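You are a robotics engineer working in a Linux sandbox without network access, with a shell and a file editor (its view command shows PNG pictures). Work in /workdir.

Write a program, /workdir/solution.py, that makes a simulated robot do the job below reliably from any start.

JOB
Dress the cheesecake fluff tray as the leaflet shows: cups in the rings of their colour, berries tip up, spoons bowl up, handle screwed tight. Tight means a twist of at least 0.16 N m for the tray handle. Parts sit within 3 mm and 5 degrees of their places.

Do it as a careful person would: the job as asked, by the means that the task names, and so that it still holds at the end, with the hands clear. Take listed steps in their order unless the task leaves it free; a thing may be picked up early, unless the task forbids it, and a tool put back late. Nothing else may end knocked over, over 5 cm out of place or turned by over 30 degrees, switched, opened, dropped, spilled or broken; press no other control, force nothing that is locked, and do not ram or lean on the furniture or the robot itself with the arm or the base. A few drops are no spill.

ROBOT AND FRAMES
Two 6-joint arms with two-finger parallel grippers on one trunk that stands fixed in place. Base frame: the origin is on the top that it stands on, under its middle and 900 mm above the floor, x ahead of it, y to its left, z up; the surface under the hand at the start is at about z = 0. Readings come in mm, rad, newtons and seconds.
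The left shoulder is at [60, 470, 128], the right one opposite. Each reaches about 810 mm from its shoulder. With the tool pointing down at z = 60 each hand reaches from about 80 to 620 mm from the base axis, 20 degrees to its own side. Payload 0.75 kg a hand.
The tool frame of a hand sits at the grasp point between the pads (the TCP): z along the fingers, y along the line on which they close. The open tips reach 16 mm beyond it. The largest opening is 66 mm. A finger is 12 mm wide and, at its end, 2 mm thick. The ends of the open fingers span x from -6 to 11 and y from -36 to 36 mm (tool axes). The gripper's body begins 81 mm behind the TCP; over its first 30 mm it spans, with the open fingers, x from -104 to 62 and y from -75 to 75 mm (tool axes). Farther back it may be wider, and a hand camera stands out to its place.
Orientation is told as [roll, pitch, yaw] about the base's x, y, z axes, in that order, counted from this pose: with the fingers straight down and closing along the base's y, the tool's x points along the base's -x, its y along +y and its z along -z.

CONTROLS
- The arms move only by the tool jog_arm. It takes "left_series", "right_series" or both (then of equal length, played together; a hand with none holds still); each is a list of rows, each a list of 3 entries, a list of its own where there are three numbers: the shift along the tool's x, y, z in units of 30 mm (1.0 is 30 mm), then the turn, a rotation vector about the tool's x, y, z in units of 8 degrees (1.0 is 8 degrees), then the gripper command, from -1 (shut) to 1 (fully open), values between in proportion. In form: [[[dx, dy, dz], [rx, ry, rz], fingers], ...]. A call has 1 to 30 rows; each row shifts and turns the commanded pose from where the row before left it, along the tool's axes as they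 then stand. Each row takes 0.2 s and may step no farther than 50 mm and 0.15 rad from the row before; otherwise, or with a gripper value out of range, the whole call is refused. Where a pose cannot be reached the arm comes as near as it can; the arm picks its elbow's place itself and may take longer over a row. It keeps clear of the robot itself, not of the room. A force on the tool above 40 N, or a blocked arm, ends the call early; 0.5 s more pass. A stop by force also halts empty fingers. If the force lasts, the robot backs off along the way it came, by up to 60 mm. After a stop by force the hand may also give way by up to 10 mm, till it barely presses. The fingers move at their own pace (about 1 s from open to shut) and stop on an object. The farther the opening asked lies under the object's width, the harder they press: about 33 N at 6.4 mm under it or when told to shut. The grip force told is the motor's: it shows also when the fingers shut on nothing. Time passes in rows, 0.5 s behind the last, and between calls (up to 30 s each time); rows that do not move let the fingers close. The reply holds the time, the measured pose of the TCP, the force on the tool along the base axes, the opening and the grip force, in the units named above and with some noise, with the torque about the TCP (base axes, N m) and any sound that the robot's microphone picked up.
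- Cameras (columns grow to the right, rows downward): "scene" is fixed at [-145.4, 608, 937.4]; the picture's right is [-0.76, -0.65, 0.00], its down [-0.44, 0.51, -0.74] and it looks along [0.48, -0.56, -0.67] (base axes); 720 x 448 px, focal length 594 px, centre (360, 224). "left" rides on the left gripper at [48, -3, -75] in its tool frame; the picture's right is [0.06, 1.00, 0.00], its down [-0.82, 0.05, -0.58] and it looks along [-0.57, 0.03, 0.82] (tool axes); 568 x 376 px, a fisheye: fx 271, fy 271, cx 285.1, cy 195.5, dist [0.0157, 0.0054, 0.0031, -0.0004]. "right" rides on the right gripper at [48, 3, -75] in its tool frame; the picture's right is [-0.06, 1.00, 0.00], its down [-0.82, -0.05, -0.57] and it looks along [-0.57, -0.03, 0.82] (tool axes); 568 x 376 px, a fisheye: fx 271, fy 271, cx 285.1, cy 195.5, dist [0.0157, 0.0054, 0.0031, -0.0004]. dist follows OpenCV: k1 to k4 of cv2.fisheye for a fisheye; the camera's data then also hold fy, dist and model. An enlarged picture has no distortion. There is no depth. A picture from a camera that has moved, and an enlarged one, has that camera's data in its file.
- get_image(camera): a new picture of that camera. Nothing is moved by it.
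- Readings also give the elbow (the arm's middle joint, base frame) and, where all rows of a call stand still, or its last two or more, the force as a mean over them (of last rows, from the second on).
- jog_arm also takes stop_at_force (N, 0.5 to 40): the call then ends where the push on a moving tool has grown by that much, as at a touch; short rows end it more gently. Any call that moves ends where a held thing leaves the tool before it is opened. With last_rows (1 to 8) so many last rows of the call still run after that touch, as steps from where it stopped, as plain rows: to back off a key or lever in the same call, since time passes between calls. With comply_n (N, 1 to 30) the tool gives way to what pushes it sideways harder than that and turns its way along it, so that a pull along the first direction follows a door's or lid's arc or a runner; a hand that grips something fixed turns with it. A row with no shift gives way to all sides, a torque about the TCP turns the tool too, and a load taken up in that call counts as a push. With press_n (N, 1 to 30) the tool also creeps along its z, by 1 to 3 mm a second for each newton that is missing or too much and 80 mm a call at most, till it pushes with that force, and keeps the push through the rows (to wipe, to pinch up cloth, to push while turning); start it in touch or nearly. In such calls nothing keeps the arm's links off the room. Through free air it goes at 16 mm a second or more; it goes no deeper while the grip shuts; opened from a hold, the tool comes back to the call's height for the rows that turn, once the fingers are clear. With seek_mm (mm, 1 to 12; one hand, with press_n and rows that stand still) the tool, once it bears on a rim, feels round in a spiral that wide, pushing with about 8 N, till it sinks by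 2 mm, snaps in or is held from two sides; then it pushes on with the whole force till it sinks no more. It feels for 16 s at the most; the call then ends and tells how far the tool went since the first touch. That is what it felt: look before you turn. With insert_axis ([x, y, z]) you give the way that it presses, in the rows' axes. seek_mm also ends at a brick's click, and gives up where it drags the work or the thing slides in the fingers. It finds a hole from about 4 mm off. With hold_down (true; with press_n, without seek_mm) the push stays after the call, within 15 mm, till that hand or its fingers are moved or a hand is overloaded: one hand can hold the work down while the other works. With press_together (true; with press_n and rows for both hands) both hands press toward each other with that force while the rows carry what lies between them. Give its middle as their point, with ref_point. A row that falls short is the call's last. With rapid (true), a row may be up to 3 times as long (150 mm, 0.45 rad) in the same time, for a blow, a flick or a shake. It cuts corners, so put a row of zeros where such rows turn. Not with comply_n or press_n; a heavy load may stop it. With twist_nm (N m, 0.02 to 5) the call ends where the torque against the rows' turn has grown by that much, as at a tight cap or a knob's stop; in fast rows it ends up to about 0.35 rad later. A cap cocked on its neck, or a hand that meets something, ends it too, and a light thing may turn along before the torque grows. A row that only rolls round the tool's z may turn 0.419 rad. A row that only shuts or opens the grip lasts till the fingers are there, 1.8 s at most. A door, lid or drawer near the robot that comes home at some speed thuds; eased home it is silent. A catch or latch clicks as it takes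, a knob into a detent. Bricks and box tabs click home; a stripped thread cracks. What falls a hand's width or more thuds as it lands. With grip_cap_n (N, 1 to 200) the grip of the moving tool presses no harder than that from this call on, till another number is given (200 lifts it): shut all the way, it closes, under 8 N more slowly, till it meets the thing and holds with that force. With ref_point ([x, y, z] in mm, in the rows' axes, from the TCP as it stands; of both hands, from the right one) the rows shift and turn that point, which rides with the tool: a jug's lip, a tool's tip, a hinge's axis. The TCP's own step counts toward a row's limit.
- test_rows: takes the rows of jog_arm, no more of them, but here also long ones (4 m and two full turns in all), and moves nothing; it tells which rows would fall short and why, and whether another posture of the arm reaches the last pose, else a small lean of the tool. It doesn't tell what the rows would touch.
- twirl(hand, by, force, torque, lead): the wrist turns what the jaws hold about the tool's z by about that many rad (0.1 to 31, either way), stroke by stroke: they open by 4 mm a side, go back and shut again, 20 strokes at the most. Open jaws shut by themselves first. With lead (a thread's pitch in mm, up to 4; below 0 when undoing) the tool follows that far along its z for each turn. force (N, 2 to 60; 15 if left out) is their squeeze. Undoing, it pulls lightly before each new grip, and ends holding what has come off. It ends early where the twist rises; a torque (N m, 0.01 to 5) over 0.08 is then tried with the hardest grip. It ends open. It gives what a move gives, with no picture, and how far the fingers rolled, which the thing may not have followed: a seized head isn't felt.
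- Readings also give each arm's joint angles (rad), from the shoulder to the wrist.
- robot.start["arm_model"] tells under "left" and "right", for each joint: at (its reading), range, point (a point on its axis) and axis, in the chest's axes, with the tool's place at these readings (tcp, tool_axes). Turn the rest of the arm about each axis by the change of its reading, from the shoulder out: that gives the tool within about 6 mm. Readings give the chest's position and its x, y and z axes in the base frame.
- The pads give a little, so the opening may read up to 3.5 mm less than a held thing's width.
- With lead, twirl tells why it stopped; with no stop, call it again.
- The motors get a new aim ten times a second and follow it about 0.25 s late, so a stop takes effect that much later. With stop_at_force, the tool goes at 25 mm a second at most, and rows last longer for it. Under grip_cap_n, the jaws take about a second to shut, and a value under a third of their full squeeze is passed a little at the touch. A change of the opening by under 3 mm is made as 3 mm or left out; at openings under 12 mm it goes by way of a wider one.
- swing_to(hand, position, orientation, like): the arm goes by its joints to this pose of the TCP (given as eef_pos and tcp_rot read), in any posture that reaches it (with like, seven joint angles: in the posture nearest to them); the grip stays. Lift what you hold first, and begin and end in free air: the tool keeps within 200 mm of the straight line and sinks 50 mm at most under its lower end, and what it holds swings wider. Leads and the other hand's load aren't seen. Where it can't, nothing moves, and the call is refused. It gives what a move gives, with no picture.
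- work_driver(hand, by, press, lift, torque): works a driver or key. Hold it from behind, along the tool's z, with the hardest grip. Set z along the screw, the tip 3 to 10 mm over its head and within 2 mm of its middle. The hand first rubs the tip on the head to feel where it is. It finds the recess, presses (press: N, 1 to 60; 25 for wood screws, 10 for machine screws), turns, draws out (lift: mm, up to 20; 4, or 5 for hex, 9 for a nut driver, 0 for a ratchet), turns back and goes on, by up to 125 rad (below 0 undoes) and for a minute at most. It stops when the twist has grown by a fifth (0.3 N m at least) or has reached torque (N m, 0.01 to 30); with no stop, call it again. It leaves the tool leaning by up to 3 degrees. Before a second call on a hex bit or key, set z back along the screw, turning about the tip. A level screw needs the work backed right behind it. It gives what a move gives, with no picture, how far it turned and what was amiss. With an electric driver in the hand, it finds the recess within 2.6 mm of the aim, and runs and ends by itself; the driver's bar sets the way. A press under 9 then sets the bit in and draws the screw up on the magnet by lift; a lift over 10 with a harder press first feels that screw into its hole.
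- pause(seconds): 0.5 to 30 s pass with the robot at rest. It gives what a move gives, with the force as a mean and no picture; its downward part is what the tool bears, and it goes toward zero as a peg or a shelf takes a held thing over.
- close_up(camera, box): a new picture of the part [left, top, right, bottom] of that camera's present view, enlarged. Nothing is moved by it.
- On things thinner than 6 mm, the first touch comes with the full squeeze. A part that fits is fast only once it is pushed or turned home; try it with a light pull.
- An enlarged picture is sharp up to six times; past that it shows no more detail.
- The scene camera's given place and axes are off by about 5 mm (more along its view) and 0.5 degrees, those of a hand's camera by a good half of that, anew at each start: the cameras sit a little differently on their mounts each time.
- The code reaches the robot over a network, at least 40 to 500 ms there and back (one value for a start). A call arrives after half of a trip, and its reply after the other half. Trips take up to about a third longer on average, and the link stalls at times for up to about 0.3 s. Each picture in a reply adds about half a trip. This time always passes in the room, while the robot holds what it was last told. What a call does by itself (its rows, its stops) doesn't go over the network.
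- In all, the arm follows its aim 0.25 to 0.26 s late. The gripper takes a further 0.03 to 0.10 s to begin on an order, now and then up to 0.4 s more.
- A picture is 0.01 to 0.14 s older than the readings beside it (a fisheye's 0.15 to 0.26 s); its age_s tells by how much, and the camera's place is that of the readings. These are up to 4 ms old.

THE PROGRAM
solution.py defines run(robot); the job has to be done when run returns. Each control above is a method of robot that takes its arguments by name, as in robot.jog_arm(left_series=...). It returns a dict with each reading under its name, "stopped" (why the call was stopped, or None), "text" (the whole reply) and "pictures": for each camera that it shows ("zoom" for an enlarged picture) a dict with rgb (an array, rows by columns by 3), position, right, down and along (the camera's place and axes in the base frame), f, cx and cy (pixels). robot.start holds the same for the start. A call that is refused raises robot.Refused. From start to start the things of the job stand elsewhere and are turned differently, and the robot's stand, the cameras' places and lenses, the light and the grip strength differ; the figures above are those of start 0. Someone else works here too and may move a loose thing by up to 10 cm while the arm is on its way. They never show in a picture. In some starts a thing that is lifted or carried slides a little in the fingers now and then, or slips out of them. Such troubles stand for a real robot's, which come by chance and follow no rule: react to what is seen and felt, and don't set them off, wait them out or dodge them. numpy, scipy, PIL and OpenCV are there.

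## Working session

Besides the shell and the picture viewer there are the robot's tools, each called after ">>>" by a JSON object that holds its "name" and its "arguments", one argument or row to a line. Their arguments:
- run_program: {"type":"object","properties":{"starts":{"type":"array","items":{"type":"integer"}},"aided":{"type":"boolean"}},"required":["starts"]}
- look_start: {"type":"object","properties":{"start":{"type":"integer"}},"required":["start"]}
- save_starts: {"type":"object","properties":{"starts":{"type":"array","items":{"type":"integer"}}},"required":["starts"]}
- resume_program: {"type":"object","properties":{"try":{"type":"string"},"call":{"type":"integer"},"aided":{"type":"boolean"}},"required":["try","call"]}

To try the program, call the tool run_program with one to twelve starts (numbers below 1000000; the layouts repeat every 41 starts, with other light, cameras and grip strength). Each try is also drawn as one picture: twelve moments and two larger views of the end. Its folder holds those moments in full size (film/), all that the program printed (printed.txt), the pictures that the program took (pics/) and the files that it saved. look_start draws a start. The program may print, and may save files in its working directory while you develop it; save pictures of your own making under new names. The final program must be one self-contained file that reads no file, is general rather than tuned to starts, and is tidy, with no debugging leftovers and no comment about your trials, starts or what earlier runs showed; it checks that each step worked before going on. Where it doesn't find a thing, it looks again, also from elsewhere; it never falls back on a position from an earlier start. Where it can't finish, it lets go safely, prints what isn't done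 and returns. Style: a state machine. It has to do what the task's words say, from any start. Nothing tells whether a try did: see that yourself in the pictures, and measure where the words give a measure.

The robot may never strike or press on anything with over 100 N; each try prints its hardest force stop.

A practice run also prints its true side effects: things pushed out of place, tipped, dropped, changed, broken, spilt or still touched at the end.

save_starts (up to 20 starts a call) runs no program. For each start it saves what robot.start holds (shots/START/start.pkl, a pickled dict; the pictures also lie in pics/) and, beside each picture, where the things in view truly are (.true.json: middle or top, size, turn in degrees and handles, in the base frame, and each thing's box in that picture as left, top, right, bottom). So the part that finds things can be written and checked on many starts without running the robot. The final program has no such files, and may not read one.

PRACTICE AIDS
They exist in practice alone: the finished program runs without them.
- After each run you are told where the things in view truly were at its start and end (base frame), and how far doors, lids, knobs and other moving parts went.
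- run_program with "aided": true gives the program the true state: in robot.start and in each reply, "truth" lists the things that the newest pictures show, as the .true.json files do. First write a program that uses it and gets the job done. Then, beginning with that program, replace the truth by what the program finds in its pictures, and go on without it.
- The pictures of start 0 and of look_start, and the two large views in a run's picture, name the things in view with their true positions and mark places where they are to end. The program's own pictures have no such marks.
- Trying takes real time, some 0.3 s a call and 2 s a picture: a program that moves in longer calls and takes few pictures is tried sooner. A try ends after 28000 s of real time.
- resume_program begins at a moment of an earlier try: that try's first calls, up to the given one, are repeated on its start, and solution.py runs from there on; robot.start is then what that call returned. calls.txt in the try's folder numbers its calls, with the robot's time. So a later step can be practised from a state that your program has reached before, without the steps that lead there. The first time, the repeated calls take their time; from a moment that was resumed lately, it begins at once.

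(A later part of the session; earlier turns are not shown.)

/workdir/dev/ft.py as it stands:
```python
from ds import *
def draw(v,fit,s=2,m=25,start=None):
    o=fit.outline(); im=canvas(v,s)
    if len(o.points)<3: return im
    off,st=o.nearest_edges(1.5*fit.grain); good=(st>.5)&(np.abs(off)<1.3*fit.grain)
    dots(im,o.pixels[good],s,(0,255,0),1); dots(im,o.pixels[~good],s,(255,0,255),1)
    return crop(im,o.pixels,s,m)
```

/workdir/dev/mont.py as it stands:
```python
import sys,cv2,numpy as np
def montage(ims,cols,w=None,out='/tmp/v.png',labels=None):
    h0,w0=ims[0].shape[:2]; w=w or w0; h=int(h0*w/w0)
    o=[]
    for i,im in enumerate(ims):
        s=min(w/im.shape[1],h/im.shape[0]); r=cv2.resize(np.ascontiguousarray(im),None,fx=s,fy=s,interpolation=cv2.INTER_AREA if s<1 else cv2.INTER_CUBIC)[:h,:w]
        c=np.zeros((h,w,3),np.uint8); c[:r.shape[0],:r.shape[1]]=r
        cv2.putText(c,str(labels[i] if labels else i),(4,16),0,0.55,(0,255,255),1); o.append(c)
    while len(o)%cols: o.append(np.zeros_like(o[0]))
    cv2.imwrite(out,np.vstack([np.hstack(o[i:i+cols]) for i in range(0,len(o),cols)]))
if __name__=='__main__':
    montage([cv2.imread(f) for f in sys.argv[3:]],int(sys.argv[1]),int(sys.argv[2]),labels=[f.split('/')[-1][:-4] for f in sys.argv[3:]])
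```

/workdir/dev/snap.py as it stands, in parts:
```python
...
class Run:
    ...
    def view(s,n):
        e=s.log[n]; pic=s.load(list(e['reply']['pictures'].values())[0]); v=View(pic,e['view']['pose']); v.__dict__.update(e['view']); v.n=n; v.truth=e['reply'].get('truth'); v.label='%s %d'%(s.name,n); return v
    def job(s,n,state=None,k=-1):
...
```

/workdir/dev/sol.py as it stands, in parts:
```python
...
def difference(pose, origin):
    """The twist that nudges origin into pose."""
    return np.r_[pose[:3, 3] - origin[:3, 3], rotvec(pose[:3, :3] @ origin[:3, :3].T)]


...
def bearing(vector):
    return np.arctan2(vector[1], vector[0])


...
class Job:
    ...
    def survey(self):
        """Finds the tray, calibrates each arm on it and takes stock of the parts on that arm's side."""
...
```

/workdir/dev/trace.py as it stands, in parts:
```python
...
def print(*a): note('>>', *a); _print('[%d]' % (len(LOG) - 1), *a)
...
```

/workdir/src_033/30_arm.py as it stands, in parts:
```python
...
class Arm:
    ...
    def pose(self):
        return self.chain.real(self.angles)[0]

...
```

```bash
cd /workdir && cat src/40_tray.py && sed -n 1,200p src/70_job.py
```

```text
# ---------------------------------------------------------------- the tray and the fingers in a picture

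BOARD = 64.0                # height of the board that everything stands on
DECK = BOARD + 18.0         # the tray's upper face
TRAY_RADIUS, RING_RADIUS = 120.0, 29.0
DECK_COLOUR = np.array([156.0, 175.0, 185.0])
WELLS = 80.0 * around(6)    # tray frame: origin on the deck, x through a vanilla ring
SLEEVES = 104.0 * around(12)[1::2]


def tray_outline():
    """Points of the rings' outer edges and of the deck's rim, with the way to the blue side."""
    spokes, rim = around(48), around(144)
    points = np.vstack([well + RING_RADIUS * spokes for well in WELLS] + [TRAY_RADIUS * rim])
    return points, np.vstack([spokes] * 6 + [-rim]), np.arange(len(points)) >= 6 * len(spokes)


def spot_tray(view):
    """The tray's rough pose from a plan view of the picture, or None."""
    cell, half = 3.0, 150
    ticks = np.arange(-half, half + 1) * cell
    middle = view.hit(view.centre, DECK)
    middle = view.eye + unit(middle - view.eye) * [1, 1, 0] * min(np.linalg.norm(middle - view.eye), 1500) * 0.8
    grid = np.stack(np.meshgrid(ticks + middle[0], ticks + middle[1], [DECK], indexing="ij"), -1)[:, :, 0]
    pixels = view.project(grid)
    plan = view.colours(pixels)
    lit = view.contains(pixels) & (plan.mean(-1) > 55)
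    evidences = [np.float32(lit * np.clip((neutral - warmth(plan)) / 0.04, -1, 1) * (warmth(plan) > -0.75))
                 for neutral in (-0.15, -0.03, 0.08, 0.2)]
    offsets = np.stack(np.meshgrid(ticks[half - 45:half + 46], ticks[half - 45:half + 46], indexing="ij"), -1)
    best = (0.0, None)
    for angle in np.radians(np.arange(0, 60, 5)):
        wells = WELLS @ rot(UP * angle).T
        ring = np.linalg.norm(offsets[:, :, None] - wells[:, :2], axis=-1).min(-1) < RING_RADIUS
        pattern = np.where(ring, -1.2, np.where(np.linalg.norm(offsets, axis=-1) < TRAY_RADIUS, 1.0, -0.4))
        pattern = np.float32(pattern / np.abs(pattern).sum())
        match = np.max([cv2.matchTemplate(evidence, pattern, cv2.TM_CCORR) for evidence in evidences], 0)
        i, j = np.unravel_index(match.argmax(), match.shape)
        if match[i, j] > best[0]:
            best = (match[i, j], frame(grid[i + 45, j + 45], rot(UP * angle)))
    return best[1] if best[0] > 0.33 else None


def turned_like(pose, tray):
    """A pose of the tray, turned by sixths to lie as nearly as it can like another."""
    return spun(pose, np.round(wrap(bearing(tray[:3, 0]) - bearing(pose[:3, 0])) * 3 / np.pi) * np.pi / 3)


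def fit_tray(view, pose):
    """Fits the tray's edges in a picture. Gives its pose, the information on that and the share found."""
    points, blue_side, is_rim = tray_outline()
    for reach in (12, 8, 4, 2, 2):
        world, outward = apply(pose, points), blue_side @ pose[:3, :3].T
        lines = Profiles(view, world, np.cross(outward, UP), outward, reach)
        pixels, strength, warm, blue = lines.best(-lines.slope(warmth(lines.rgb)))
        expected = lines.in_view & ~(is_rim & (np.sum((world - view.eye) * outward, 1) > 0))
        found = (expected & (strength > 0.12) & (warmth(blue) < warmth(warm) - 0.15) & (warmth(blue) < 0.12)
                 & (blue.mean(1) > 45) & (warm.mean(1) > 40))
        if found.sum() < 20:
            return pose, np.zeros((6, 6)), 0.0
        pose, misfit, information = align(view, pose, world[found], pixels[found], lines.normal[found],
                                          max(0.5, reach / 5), [15, 15, 15, 0.1, 0.1, 0.1])
    return pose, information, np.sum(np.abs(misfit) < 0.8) / expected.sum()


def colour_cast(view, tray):
    """How much too strong, as logarithms, a picture's red, green and blue are, going by the bare deck."""
    excess = np.log(np.median(view.colours(view.project(apply(tray, 32 * around(60)))), 0) / DECK_COLOUR + 0.01)
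    return excess - excess.mean()


def finger_outline(opening):
    """The edges of the fingertips that the hand's camera sees: points, tangents and outward ways, tool frame."""
    parts = []
    for side in (-1, 1):
        y = side * opening / 2
        for corner, tangent, outward, steps in (
                ([-0.83, y, 15.3], [-0.363, side * 0.102, -1], [0, -side, 0], np.linspace(2, 30, 24)),
                ([-0.83, y, 15.3], [1, 0, 0], [0, -side, 0], np.linspace(2, 8, 6)),
                ([9.23, y + side * 1.65, 15.3], [0.19, side * 0.467, -1], [1, 0, 0.3], np.linspace(2, 22, 24))):
            parts += [(np.array(corner) + step * np.array(tangent), tangent, outward) for step in steps]
    return [np.array(column, float) for column in zip(*parts)]


def fit_fingers(views, mount):
    """The camera's pose on the tool and the information on it, from pictures with the fingers open."""
    points, tangents, outward = finger_outline(views[0].opening)
    blend = copy(views[0])
    blend.pose, blend.rgb = mount, np.mean([view.rgb for view in views], 0)
    hand = frame(mount[:3, 3])
    local = points - mount[:3, 3]
    for reach in (18, 8, 3, 2):
        world = apply(hand, local)
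        lines = Profiles(blend, world, tangents, outward, reach)
        pixels, strength, _, _ = lines.best(lines.slope(np.log(lines.rgb.mean(-1) + 25)))
        found = strength > 0.1
        hand, misfit, information = align(blend, hand, world[found], pixels[found], lines.normal[found],
                                          max(0.5, reach / 5), [4, 4, 4, 0.007, 0.007, 0.007])
    if np.sum(np.abs(misfit) < 0.8) < 0.7 * len(points):
        return None
    return frame(mount[:3, 3]) @ invert(hand) @ mount, loosen(information, 0.15, 0.002)


def loosen(information, shift, turn):
    """The information left when an error of this size is added to a pose."""
    extra = np.diag([shift] * 3 + [turn] * 3) ** 2
    return np.linalg.solve(np.eye(6) + information @ extra, information)


def sighting(view, tray, seen, information):
    """Where the camera stood, given that the tray stands at one pose and was seen at another."""
    correction = tray @ invert(seen)
    camera = correction @ view.pose
    to_tray = np.kron(np.eye(2), correction[:3, :3].T) @ lever(tray[:3, 3] - camera[:3, 3])
    return view.angles, camera, to_tray.T @ loosen(information, 0.12, 0.0007) @ to_tray


# ---------------------------------------------------------------- the job

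class Job:
    """The state machine. Each state is a method that gives the next state, or None at the end."""

    SURVEYS = 3
    ATTEMPTS = 14       # tries with one part
    SEARCHES = 8        # searches in a row for one part
    INSPECTIONS = 16
    TROUBLES = 60
    LIGHT_STROKES, STROKES = 11, 30
    TWISTS = 0.24, 0.21, 0.18   # N m that end the first, second and later firm strokes; a weak grip slips sooner
    # azimuth from the arm's side and tilt of the hand in degrees, its distance back and its height
    SURVEY_POSES = [(0, 0, 0, 250), (90, 0, 40, 220), (55, 15, 60, 220), (90, 30, 50, 200), (30, 30, 40, 200),
                    (55, 45, 20, 190), (140, 0, 0, 220), (200, -25, 0, 240), (120, 0, 20, 220), (55, 20, 70, 260)]

    def __init__(self, robot):
        self.robot = robot
        self.arms = [Arm(robot, "right"), Arm(robot, "left")]
        self.table = None
        self.part = self.seat = None    # the part being handled and its seat; no seat while it is set aside
        self.grasp = self.goal = None   # the tool's pose on the part, and the part's pose where it is to go
        self.held = None                # the part's pose on the tool while it is held
        self.cone = None                # the hand's swing round the handle
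        self.barred = set()             # (seat, part) for which there is no way as things stand
        self.errands = []               # parts to be put on free places, in this order, before anything else
        self.unseen = set()             # the kinds of part that were handled since the last inspection
        self.troubles = []              # the kinds of all that went wrong so far
        self.surveys = self.inspections = self.strokes = self.replans = 0
        self.engaged = False            # whether the working hand is down at its part
        self.tray_confirmed = self.tight = False

    def run(self):
        state = self.survey
        while state:
            try:
                state = state()
            except Exception as trouble:    # whatever goes wrong, the hands are to end empty and clear
                print("In %s: %s." % (state.__name__, trouble))
                self.troubles.append(type(trouble))
                worn_out = len(self.troubles) >= self.TROUBLES
                state = None if state == self.finish else self.finish if worn_out else self.recover
        self.report()

    # ---- moving about

    def other(self, arm):
        return self.arms[arm is self.arms[0]]

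    def by_distance(self, point):
        return sorted(self.arms, key=lambda arm: span(arm.chain.shoulder, point))

    def try_go(self, arm, goal):
        """Moves the hand, with what it holds, clear of everything to a pose. Tells whether there was a way."""
        spheres, load, other = hand_spheres(arm.opening), [], self.other(arm)
        if self.held is not None:
            load = [self.part]
            if arm is self.part.arm:
                spheres = np.vstack([spheres, carried(self.held, self.part.spheres())])
        body = np.vstack([carried(other.pose, IDLE_HAND), arm_spheres(other.chain, other.angles)])
        if self.table and self.table.parts:
            room = self.table.room(*load, spheres=body)
        else:
            room = Room(BOARD + 95, spheres=body)
        poses = room.route(arm, arm.angles, goal, spheres)
        if poses:
            arm.move(*poses)
        return bool(poses)

    def go(self, arm, goal):
        if not self.try_go(arm, goal):
            raise Trouble("no clear way for the %s hand" % arm.side)

    def park(self, arm):
        pose = hand_at(np.array([300.0, arm.sign * 370.0, 300.0]), -0.4 * arm.sign, 0.0)
        if span(arm.pose[:3, 3], pose[:3, 3]) > 20 or arm.pose[2, 3] < 280:
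            self.go(arm, pose)

    def call_in(self, arm):
        """Sends the other arm out of this one's way."""
        self.park(self.other(arm))

    def face(self, arm, point, turn, slant, distance):
        """Turns a hand's camera on a point, at this slant or as near to it as the arm reaches. Tells if it could.

        turn is the azimuth from the line between the shoulder and the point; angles are in degrees.
        """
        self.call_in(arm)
        azimuth = bearing(point - arm.chain.shoulder) + arm.sign * np.radians(turn)
        return any(self.try_go(arm, vantage(arm, point, azimuth, np.radians(slant + more), distance + farther))
                   for more in (0, 7, 14, 22, 30) for farther in (0, 45))

    def watch(self, arm, point, stations):
        """Pictures of a point from those stations (turn, slant, distance) that can be reached."""
        return [arm.look() for station in stations if self.face(arm, point, *station)]

    # ---- getting to know the place

    def survey(self):
        """Finds the tray, calibrates each arm on it and takes stock of the parts on that arm's side."""
        self.table, self.surveys = None, self.surveys + 1
        tray, sightings, views = self.find_tray(self.arms), {}, {}
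        for arm in self.arms:
            sightings[arm], views[arm] = self.sight_from_all_round(arm, tray)
            tray = self.calibrate(sightings, views, tray)
        overviews = {arm: self.overview(arm, tray, [(-30, 240), (70, 320), (-30, 330)]) for arm in self.arms[::-1]}
        self.table = Table(tray, [arm.posed(view) for arm in self.arms for view in views[arm] + overviews[arm]])
        for kind in (Cup, Berry, Handle, Spoon):
            self.take_stock(kind, overviews)
        if len(self.table.parts) < len(self.table.seats) and self.surveys < self.SURVEYS:
            return self.survey
        return self.choose

    def find_tray(self, arms):
        """The tray's pose, up to a sixth of a turn."""
        for (x, y), arm in product([(320, 0), (320, 130), (320, -130), (400, 0), (320, 260), (320, -260)], arms):
            if self.face(arm, np.array([x, y, DECK]), 20, 15, 280):
                view = arm.look()
                pose = spot_tray(view)
                if pose is not None:
                    pose, _, share = fit_tray(view, pose)
                    if share > 0.3:
                        return frame(view.hit(view.project(pose[:3, 3]), DECK), upright(pose)[:3, :3])
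        raise Trouble("the tray is not to be seen")

    def sight_from_all_round(self, arm, tray):
        """Sightings of the tray from many postures of an arm, and the pictures taken for them."""
        self.call_in(arm)
        sightings, views = [], []
        for azimuth, tilt, back, height in self.SURVEY_POSES:
            azimuth = -arm.sign * np.radians(azimuth)
            place = np.array([tray[0, 3] - 20, tray[1, 3] + arm.sign * 50, height]) - heading(azimuth) * back
            inward = unit((arm.chain.shoulder - place) * [1, 1, 0])
            if not any(self.try_go(arm, frame(place + more * inward, hand_rotation(azimuth, np.radians(tilt))))
                       for more in (0, 35, 70)):
                continue
            views.append(arm.look())
            rough = spot_tray(views[-1])
            rough = tray if rough is None else turned_like(rough, tray)
            seen, information, share = fit_tray(views[-1], rough)
            if share > 0.52:
                arm.cast = arm.cast + np.clip(colour_cast(views[-1], seen), -0.15, 0.15) / (len(sightings) + 1)
            else:
                seen, information, share = fit_fittings(views[-1], rough)
            if share > 0.45:
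                sightings.append(sighting(views[-1], tray, seen, information))
                arm.chain.calibrate(sightings, None)
        if len(sightings) < 5:
            raise Trouble("the %s camera saw too little of the tray" % arm.side)
        return sightings, views

    def calibrate(self, sightings, views, tray):
        """Fits the arms' errors to their sightings. Gives the tray's pose when the shoulders are where they belong."""
        seen, due = ([arm.chain.shoulder * [1, 1, 0] for arm in sightings],
                     [arm.chain.points[1] * [1, 1, 0] for arm in sightings])
        turn = rot(UP * (bearing(due[-1] - due[0]) - bearing(seen[-1] - seen[0])))
        move = frame(np.mean(due, 0), turn) @ frame(-np.mean(seen, 0))
        for arm in sightings:
            sightings[arm] = [(angles, move @ pose, weight) for angles, pose, weight in sightings[arm]]
            misfits = arm.chain.calibrate(sightings[arm], fit_fingers(views[arm], arm.chain.mount))
            if np.sum(misfits > 6) > 1:
                raise Trouble("the %s camera's views of the tray disagree" % arm.side)
        return move @ tray

    def overview(self, arm, tray, places):
        """Pictures of the arm's side of the board from places (ahead, aside) of the tray."""
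        self.call_in(arm)
        places = [np.array([tray[0, 3] + ahead, tray[1, 3] + arm.sign * aside, 320]) for ahead, aside in places]
        return [arm.look() for place in places
                if any(self.try_go(arm, frame(place - [back, 0, 0], hand_rotation(0.0, np.radians(tilt))))
                       for back, tilt in ((0, -10), (20, -3), (45, 5)))]

    def take_stock(self, kind, overviews):
        """Adds the parts of one kind to the table, with more pictures from elsewhere while some are missing."""
        table, found = self.table, []
        for more in ([], [(20, 190), (60, 260)], [(-90, 280), (20, 400)]):
            for arm, views in overviews.items():
                views += self.overview(arm, table.tray, more) if more else []
                centre = np.array([table.board[0, 3], table.tray[1, 3] + arm.sign * 280, BOARD])
                seen = [(score, pose, views) for score, pose in table.find_standing(kind, views, centre, (165, 180))]
                if kind.stand:
                    seen = self.look_closer(arm, kind, [pose for score, pose, _ in seen if score > 0.24], views)
                found += [(*entry, arm) for entry in seen if entry[0] > kind.sure]
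            found = distinct(found, kind)[:kind.count]
            if len(found) == kind.count:
                break
        found = [(kind(arm, pose), views) for _, pose, views, arm in found]
        table.parts += [part for part, _ in found]
        for part, views in found if kind.stand else []:
            table.stands.append((kind.stand, part.pose))
            part.pose = table.leaning(part, views)
        if kind is Cup:
            tints = [tint(views, apply(part.pose, FLUFF)) for part, views in found]
            for (part, _), flavour in zip(found, flavours(tints)):
                part.flavour = flavour

    def look_closer(self, arm, kind, poses, overviews):
        """(score, pose, pictures) for slim parts in their stands round these poses, from enlarged pictures.

        The overviews have to bear them out, since the edges of other things may look the same from one side.
```

```bash
cd /workdir && cat > /tmp/m.py <<'E'
import cv2, numpy as np, glob
fs=['000_scene','000_left','000_right','004_right','008_left','012_right','021_right','039_right','043_left','046_left']
ims=[]
for f in fs:
    im=cv2.imread('runs/037_start228/pics/%s.png'%f); im=cv2.resize(im,(480,318)); cv2.putText(im,f,(5,25),0,0.7,(0,255,255),2); ims.append(im)
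while len(ims)%4: ims.append(ims[0]*0)
cv2.imwrite('/tmp/v.png',np.vstack([np.hstack(ims[i:i+4]) for i in range(0,len(ims),4)]))
E
python3 /tmp/m.py; cat runs/037_start228/calls.txt | cut -c1-150 | head -40; cat dev/gl2.py; cat dev/snap.py
```

```text
1 4.1 s jog_arm
2 7.3 s jog_arm
3 7.5 s get_image
4 11.5 s jog_arm
5 15.4 s jog_arm
6 15.5 s get_image
7 19.6 s jog_arm
8 23.3 s jog_arm
9 23.4 s get_image
10 30.5 s jog_arm
11 30.6 s get_image
12 36.0 s jog_arm
13 36.1 s get_image
14 41.4 s jog_arm
15 41.5 s get_image
16 47.5 s jog_arm
17 47.6 s get_image
18 52.7 s jog_arm
19 52.8 s get_image
20 59.9 s jog_arm
21 60.0 s get_image
22 66.0 s jog_arm
23 66.1 s get_image
24 73.8 s jog_arm
25 73.9 s get_image
26 80.9 s jog_arm
27 81.0 s get_image
28 88.0 s jog_arm
29 91.8 s jog_arm
30 92.0 s get_image
31 96.5 s jog_arm
32 96.6 s get_image
import sys,glob; from snap import *
def fittings(tray): return [(PLATE,tray),(STUD,tray)]+[(RING,tray@frame(w)) for w in WELLS]+[(SLEEVE,tray@frame(s)) for s in SLEEVES]
def gen(v,s):
    for sp,tu in ((6,.035),(2,.012),(1,.005)):
        f=Fit(v,fittings(s),s,covariance(sp,tu)); s=f.pose
    return f
if __name__=='__main__':
  ims=[]
  for name in sys.argv[1:]:
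    r=Run(os.path.basename(name)); G=r.states('glance'); end=G[0] if G else 44
    out={'right':[],'left':[]}
    for n in range(end+1):
        if 'view' not in r.log[n]: continue
        v=r.view(n)
        if v.fisheye is None or len(out[v.side])>=9+(v.side=='right'): continue
        s=spot_tray(v)
        if s is None: out[v.side].append('-'); continue
        a,inf,sh=fit_tray(v,s); f=gen(v,s); d=difference(f.pose,a)
        out[v.side].append('%d/%d:%.1f,%.1f'%(100*sh,100*f.score,np.linalg.norm(d[:3]),np.degrees(np.linalg.norm(d[3:]))))
        if '176' in name and n in (32,34,36,42):
            S=3; im=canvas(v,S); P=f.outline().pixels; dots(im,P,S,(0,0,255),1); x,y=(P.mean(0)*S).astype(int); ims.append(im[max(0,y-330):max(0,y-330)+660,max(0,x-400):max(0,x-400)+800])
    for k in out: print(r.name[4:],k[0],' '.join(out[k]))
  if ims: montage(ims,2,w=600,labels=['']*4)
import sys,pickle,io,os,time,numpy as np,cv2
sys.path.insert(0,'/workdir/dev'); import sol; from sol import *
from mont import montage
from ds import canvas,dots,crop
from ft import draw
np.set_printoptions(precision=1,suppress=True,linewidth=200)
class Run:
    def __init__(s,name):
        import glob; d=sorted(glob.glob('/workdir/runs/'+name+'*'))[0]; f=d+'/log2.pkl' if os.path.exists(d+'/log2.pkl') else d+'/log.pkl'
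        s.log,s.fits,s.snaps=pickle.load(open(f,'rb')); s.name=name; s.dir=d
        for p in s.log[0]['reply']['pictures'].values(): s.load(p)
    def load(s,p):
        if isinstance(p['rgb'],tuple): at,shape=p['rgb']; p['rgb']=np.memmap(s.dir+'/rgb.bin',np.uint8,'r',at,shape)
        return p
    def view(s,n):
        e=s.log[n]; pic=s.load(list(e['reply']['pictures'].values())[0]); v=View(pic,e['view']['pose']); v.__dict__.update(e['view']); v.n=n; v.truth=e['reply'].get('truth'); v.label='%s %d'%(s.name,n); return v
    def job(s,n,state=None,k=-1):
        n,name,data=[x for x in s.snaps if x[0]==n and state in (None,x[1])][k]
        class Rb:
            class Refused(Exception): pass
            start=s.log[0]['reply']; i=n
            def __getattr__(r,name):
                def call(**k):
                    Rb.i+=1
                    while name in('get_image','close_up') and s.log[Rb.i]['name'] not in ('get_image','close_up'): Rb.i+=1
                    if name not in('get_image','close_up') and s.log[Rb.i]['name'] in ('get_image','close_up'):
                        Rb.i-=1
                    for p in s.log[Rb.i]['reply']['pictures'].values(): s.load(p)
                    return s.log[Rb.i]['reply']
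                return call
        rb=Rb()
        class U(pickle.Unpickler):
            def persistent_load(u,p):
                if p[0]=='robot': return rb
                if p[0]=='view': return s.view(p[1]) if p[1] is not None else View(s.log[0]['reply']['pictures']['left'],np.eye(4))
                if p[0]=='global': return getattr(sol,p[1])
                return p[1]
        return U(io.BytesIO(data)).load()
    def states(s,name): return [n for n,x,_ in s.snaps if x==name]
    def shown(s,n,scale=1.5,cropit=True):
        v=s.view(n); im=canvas(v,scale); P=[]
        for f,c in zip([f for f in s.fits if f['n']==n],[(0,255,0),(255,0,255),(255,255,0),(0,128,255)]*9): dots(im,f['pixels'],scale,c,.8); P.append(f['pixels'])
        cv2.putText(im,str(n),(5,15),0,.5,(0,255,255)); return im
```

View /tmp/v.png

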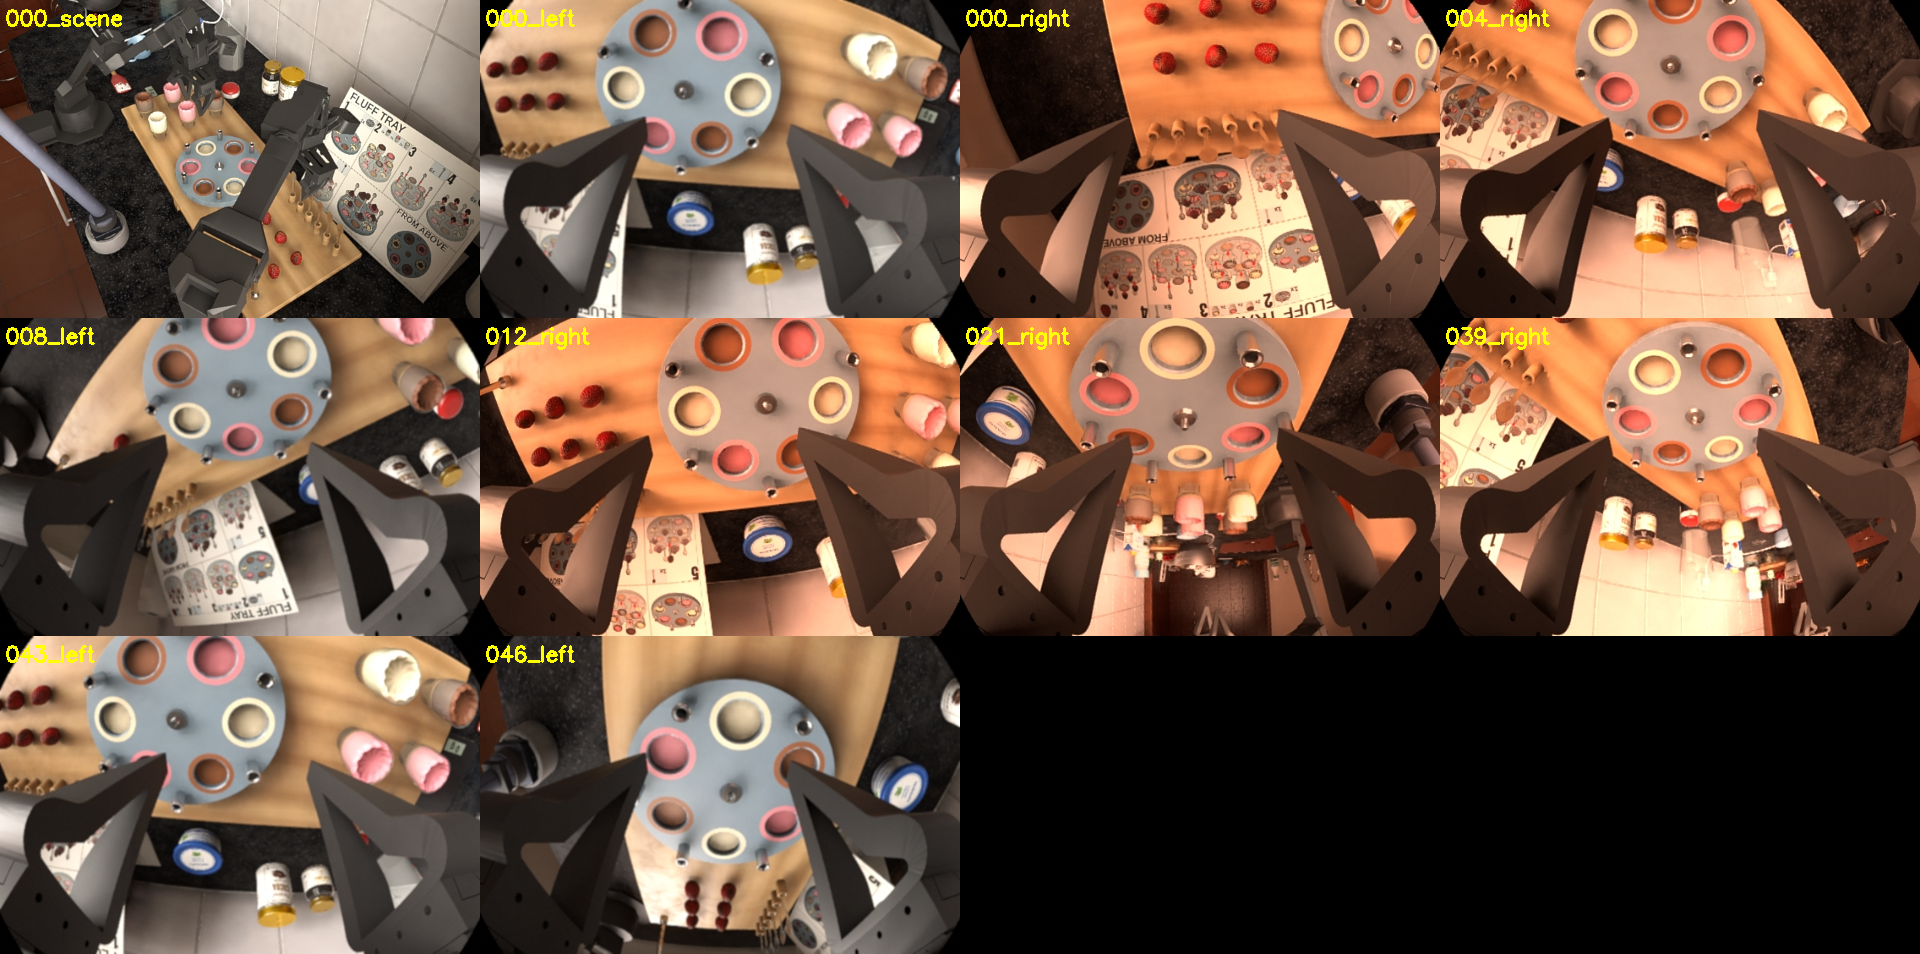

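```bash
cd /workdir && cat > dev/s228.py <<'E'
from snap import *
import traceback
r=Run('037_start228'); job=r.job(0)
os_=sol.sighting
def sg(view,tray,seen,inf):
    d=difference(seen,tray); print(view.side if hasattr(view,'side') else '', 'sighting diff',d[:3],np.degrees(d[3:]), 'tray',tray[:3,3],np.degrees(bearing(tray[:3,0])))
    return os_(view,tray,seen,inf)
sol.sighting=sg
ft=sol.fit_tray
def f2(v,p):
    o=ft(v,p); print('  fit_tray share %.2f'%o[2], p[:3,3], o[0][:3,3]); return o
sol.fit_tray=f2
ff=sol.fit_fittings
def f3(v,p):
    o=ff(v,p); print('  fittings share %.2f'%o[2], o[0][:3,3]); return o
sol.fit_fittings=f3
try: job.survey()
except Exception: traceback.print_exc()
for a in job.arms: print(a.side,a.pose[:3,3],a.chain.shoulder,a.cast)
E
bash dev/p.sh dev/s228.py 2>&1 | tail -60; sed -n 1,150p src/30_arm.py; grep -n "def fit_fittings" -A16 src/*.py
```

```text
Traceback (most recent call last):
  File "/workdir/dev/s228.py", line 17, in <module>
    try: job.survey()
         ~~~~~~~~~~^^
  File "/workdir/dev/sol.py", line 1935, in survey
    sightings[arm], views[arm] = self.sight_from_all_round(arm, tray)
                                 ~~~~~~~~~~~~~~~~~~~~~~~~~^^^^^^^^^^^
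  File "/workdir/dev/sol.py", line 1980, in sight_from_all_round
    raise Trouble("the %s camera saw too little of the tray" % arm.side)
sol.Trouble: the left camera saw too little of the tray
  fit_tray share 0.97 [320.   -5.8  82. ] [321.2  -8.3  77.2]
  fit_tray share 0.00 [319.7  -7.   82. ] [319.7  -7.   82. ]
  fittings share 0.79 [323.8 -10.2  79.1]
 sighting diff [ 4.1 -3.2 -2.9] [-1.4 -0.7  5. ] tray [319.7  -7.   82. ] 28.24690322761827
  fit_tray share 0.00 [319.7  -7.   82. ] [319.7  -7.   82. ]
  fittings share 0.79 [321.9 -13.6  82. ]
 sighting diff [ 2.2 -6.6  0. ] [-0.4 -0.6  0. ] tray [319.7  -7.   82. ] 28.24690322761827
  fit_tray share 0.00 [319.7  -7.   82. ] [319.7  -7.   82. ]
  fittings share 0.73 [319.5  -7.4  82.5]
 sighting diff [-0.2 -0.4  0.5] [ 0.   0.1 -0.1] tray [319.7  -7.   82. ] 28.24690322761827
  fit_tray share 0.00 [319.7  -7.   82. ] [319.7  -7.   82. ]
  fittings share 0.77 [320.   -6.   81.8]
 sighting diff [ 0.3  1.  -0.2] [0.  0.1 0.2] tray [319.7  -7.   82. ] 28.24690322761827
  fit_tray share 0.00 [319.7  -7.   82. ] [319.7  -7.   82. ]
  fittings share 0.78 [319.8  -7.2  81.1]
 sighting diff [ 0.1 -0.2 -0.9] [ 0.1  0.1 -0. ] tray [319.7  -7.   82. ] 28.24690322761827
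  fit_tray share 0.00 [319.7  -7.   82. ] [319.7  -7.   82. ]
  fittings share 0.79 [319.5  -6.8  81.9]
 sighting diff [-0.2  0.3 -0.1] [0.  0.  0.1] tray [319.7  -7.   82. ] 28.24690322761827
  fit_tray share 0.00 [319.7  -7.   82. ] [319.7  -7.   82. ]
  fittings share 0.78 [319.7  -7.   81.4]
 sighting diff [ 0.   0.  -0.6] [-0.5 -0.2  0.1] tray [319.7  -7.   82. ] 28.24690322761827
  fit_tray share 0.00 [319.7  -7.   82. ] [319.7  -7.   82. ]
  fittings share 0.77 [319.9  -7.1  81.5]
 sighting diff [ 0.2 -0.1 -0.5] [-0.3 -0.3  0. ] tray [319.7  -7.   82. ] 28.24690322761827
  fit_tray share 0.00 [319.7  -7.   82. ] [319.7  -7.   82. ]
  fittings share 0.77 [319.6  -6.8  82. ]
 sighting diff [-0.1  0.2  0. ] [-0.  -0.2  0.1] tray [319.7  -7.   82. ] 28.24690322761827
  fit_tray share 0.00 [319.7  -7.   82. ] [319.7  -7.   82. ]
  fittings share 0.70 [319.8  -7.4  82.2]
 sighting diff [ 0.1 -0.4  0.2] [-0.1  0.1 -0. ] tray [319.7  -7.   82. ] 28.24690322761827
  fit_tray share 0.87 [320.1  -7.9  82. ] [321.9  -8.9  78.5]
 sighting diff [-17.6   7.7  -3.5] [0.2 1.7 0.2] tray [339.5 -16.5  82. ] 28.24690322761827
  fit_tray share 0.78 [334.5 -16.   82. ] [334.7 -16.1  81.5]
 sighting diff [-4.8  0.5 -0.5] [-0.1  0.1  0. ] tray [339.5 -16.5  82. ] 28.24690322761827
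right [ 303.2 -369.2  313.7] [  61.3 -470.1  126.5] [0. 0. 0.]
left [320.8  70.2 218.2] [ 69.7 462.7 128.7] [ 0. -0. -0.]
# ---------------------------------------------------------------- the arms

PINCH = np.array([3.7, 0.0, 13.0])     # where the fingertips bear on a thing, tool frame
FULL_OPENING = 65.9
WRIST_TO_TCP = 200.0
LEAST_WRIST_BEND = 0.33                # a straighter wrist cannot follow its rows
LEAST_WRIST_SPAN = 30.0                # nor can one that is nearer to the shoulder's upright axis


class Chain:
    """An arm as its motors see it, and the errors by which the real arm differs from that."""

    # joint zeros, base shift and turn, camera shift and turn, bending under the hand's weight
    EXPECTED = np.r_[0.02, 0.01, 0.015, 0.05, 0.04, 0.04, 15, 15, 8, 0.008, 0.008, 0.1,
                     2.5, 2.5, 2.5, 0.005, 0.005, 0.005, 1e-6, 0.002, 0.003, 0.006, 0.006, 1e-6]

    def __init__(self, start, side):
        model = start["arm_model"][side]
        self.driven = [i for i, axis in enumerate(model["axis"]) if np.any(axis)]
        chest = np.array(start[side + "_eef_pos"]) - model["tcp"]
        self.rest = np.array(model["at"])[self.driven]
        self.limits = np.array(model["range"])[self.driven]
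        self.points = np.array(model["point"])[self.driven] + chest
        self.axes = unit(np.array(model["axis"])[self.driven])
        self.tool = frame(model["tcp"] + chest, orthonormal(model["tool_axes"]))
        self.mount = invert(read_pose(start, side)) @ camera_frame(start["pictures"][side])
        self.length = np.linalg.norm(np.diff(self.points[[1, 2, 4]], axis=0), axis=1).sum()
        self.errors = np.zeros(len(self.EXPECTED))

    def nominal(self, angles):
        """Tool pose, Jacobian and joint places for these joint angles."""
        pose, axes, points = np.eye(4), np.empty((6, 3)), np.empty((6, 3))
        for i in range(6):
            axes[i], points[i] = pose[:3, :3] @ self.axes[i], apply(pose, self.points[i])
            turn = rot(self.axes[i] * (angles[i] - self.rest[i]))
            pose = pose @ frame(self.points[i] - turn @ self.points[i], turn)
        pose = pose @ self.tool
        return pose, np.vstack([np.cross(axes, pose[:3, 3] - points).T, axes.T]), points

    def weight_torques(self, angles):
        pose, jacobian, _ = self.nominal(angles)
        return -0.01 * (lever(-125 * pose[:3, 2]) @ jacobian)[2]

    def real(self, angles):
        """As nominal, for the arm with its errors."""
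        bent = angles + self.errors[:6] + self.errors[18:] * self.weight_torques(angles)
        pose, jacobian, points = self.nominal(bent)
        base = nudge(frame(self.points[1]), self.errors[6:12]) @ frame(-self.points[1])
        return base @ pose, np.kron(np.eye(2), base[:3, :3]) @ jacobian, apply(base, points)

    @property
    def shoulder(self):
        return self.points[1] + self.errors[6:9]

    def strain(self, pose):
        """How far the arm has to stretch for a tool pose; 1 is as far as it can."""
        return np.linalg.norm(apply(pose, [0, 0, -WRIST_TO_TCP]) - self.shoulder) / (self.length - 6)

    def real_mount(self):
        return nudge(self.mount, self.errors[12:18])

    def solve(self, target, angles, model):
        """The joint angles near these at which the model has the target pose, or None."""
        for _ in range(40):
            pose, jacobian, _ = model(angles)
            step = np.linalg.solve(jacobian, difference(target, pose))
            largest = np.abs(step).max()
            angles = angles + step * min(1.0, 0.25 / (largest + 1e-12))
            if largest < 2e-4:
                return angles
        return None

    def calibrate(self, sightings, fingers):
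        """Fits the errors to camera poses seen at known joint angles and to the camera's pose on the tool.

        Gives how far each sighting lies from the fit, in its own standard deviations.
        """
        trust = np.ones(len(sightings))
        for _ in range(6):
            normal = np.diag(1 / self.EXPECTED ** 2)
            pull = -normal @ self.errors
            misfits = []
            for (angles, seen, information), share in zip(sightings, trust):
                tool, jacobian, _ = self.real(angles)
                camera = tool @ self.real_mount()
                joints = lever(camera[:3, 3] - tool[:3, 3]) @ jacobian
                effect = np.hstack([joints, lever(camera[:3, 3] - self.shoulder), np.kron(np.eye(2), tool[:3, :3]),
                                    joints * self.weight_torques(angles)])
                misfit = difference(seen, camera)
                misfits.append(np.sqrt(misfit @ information @ misfit / 6))
                normal = normal + share * effect.T @ information @ effect
                pull = pull + share * effect.T @ information @ misfit
            if fingers is not None:
                normal[12:18, 12:18] += fingers[1]
                pull[12:18] += fingers[1] @ difference(fingers[0], self.real_mount())
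            self.errors = self.errors + np.linalg.solve(normal, pull)
            misfits = np.array(misfits)
            trust = 1 / (1 + (misfits / max(3.0, 2 * np.median(misfits))) ** 2)
        return misfits


def read_pose(reply, side):
    rotation = Rotation.from_euler("xyz", reply[side + "_tcp_rot"]).as_matrix() @ HAND_DOWN
    return frame(reply[side + "_eef_pos"], rotation)


class Friction:
    """How far each joint trails its command, learnt from the moves made.

    The state holds, six values each: the offset of the commanded pose, the dead bands, their
    growth with the load, the sag under the load, and a part that drifts as the joints turn.
    """

    OFFSET = np.r_[4.0, 4.0, 4.0, 0.01, 0.01, 0.01]

    def __init__(self, chain):
        self.chain, self.origin = chain, chain.tool[:3, 3]
        self.state = np.r_[np.zeros(6), 0.0027, 0.005, 0.009, 0.003, 0.004, 0.003, 0, 0.003, 0, 0, 0, 0,
                           0, -0.005, -0.003, 0, 0, 0, np.zeros(6)]
        self.doubt = np.diag(np.r_[self.OFFSET, 0.3 * self.state[6:12], 0, 0.001, 0, 0, 0, 0,
                                   0, 0.003, 0.002, 0.003, 0.003, 0, np.full(6, 0.002)] ** 2)

    def _terms(self, angles, side):
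        pose, jacobian, _ = self.chain.nominal(angles)
        load = self.chain.weight_torques(angles)
        return np.hstack([np.linalg.solve(jacobian, lever(pose[:3, 3] - self.origin)), np.diag(side),
                          np.diag(side * np.abs(load)), np.diag(load), np.eye(6)])

    def lag(self, angles, side):
        return self._terms(angles, side) @ self.state

    def side(self, angles, lag):
        """Where in its dead band each joint lies, from -1 to 1."""
        middle = self.lag(angles, np.zeros(6))
        return np.clip((lag - middle) / (self.lag(angles, np.ones(6)) - middle), -1, 1)

    def forget_offset(self, origin):
        self.origin = origin
        self.state[:6] = self.doubt[:6] = self.doubt[:, :6] = 0
        self.doubt[:6, :6] = np.diag(self.OFFSET ** 2)

    def learn(self, angles, lag, side, travel):
        keep = np.r_[np.ones(24), np.full(6, np.exp(-0.02 - 3 * np.abs(travel).max()))]
        self.state *= keep
        self.doubt = self.doubt * np.outer(keep, keep) + np.diag(1 - keep ** 2) * 0.003 ** 2
        for row, seen, way, far in zip(self._terms(angles, side), lag, side, travel):
            if abs(way) > 0.99 and abs(far) > 0.0015:
                surprise = seen - row @ self.state
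                noise = 0.0025 ** 2 + 0.15 * surprise ** 2
                gain = self.doubt @ row / (row @ self.doubt @ row + noise)
src/47_scan.py:26:def fit_fittings(view, pose):
src/47_scan.py-27-    """As fit_tray, but by all of the tray's shapes: it holds where glare has washed the colours out."""
src/47_scan.py-28-    for shift, turn in ((6.0, 0.035), (2.0, 0.012), (1.0, 0.005)):
src/47_scan.py-29-        fit = Fit(view, fittings(pose), pose, covariance(shift, turn))
src/47_scan.py-30-        pose = fit.pose
src/47_scan.py-31-    return pose, loosen(fit.information, 0.35, 0.003), fit.score * (fit.shown > 0.3)
src/47_scan.py-32-
src/47_scan.py-33-
src/47_scan.py-34-def scan_standing(views, shapes, pose, reach, others, count=12):
src/47_scan.py-35-    """Slides shapes level, up to reach each way from pose. Gives the poses at which they suit the pictures best."""
src/47_scan.py-36-    step, tile = 2.5, 12
src/47_scan.py-37-    cells = lattice([0, 0], reach, step, [0.0])[:, :, 0]
src/47_scan.py-38-    merit = np.zeros(cells.shape[:2])
src/47_scan.py-39-    for i, j in product(*(range(0, size, tile) for size in merit.shape)):
src/47_scan.py-40-        block = np.s_[i:i + tile, j:j + tile]
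src/47_scan.py-41-        middle = cells[block].mean((0, 1))
src/47_scan.py-42-        place, shown = shifted(pose, middle), 0.3
```

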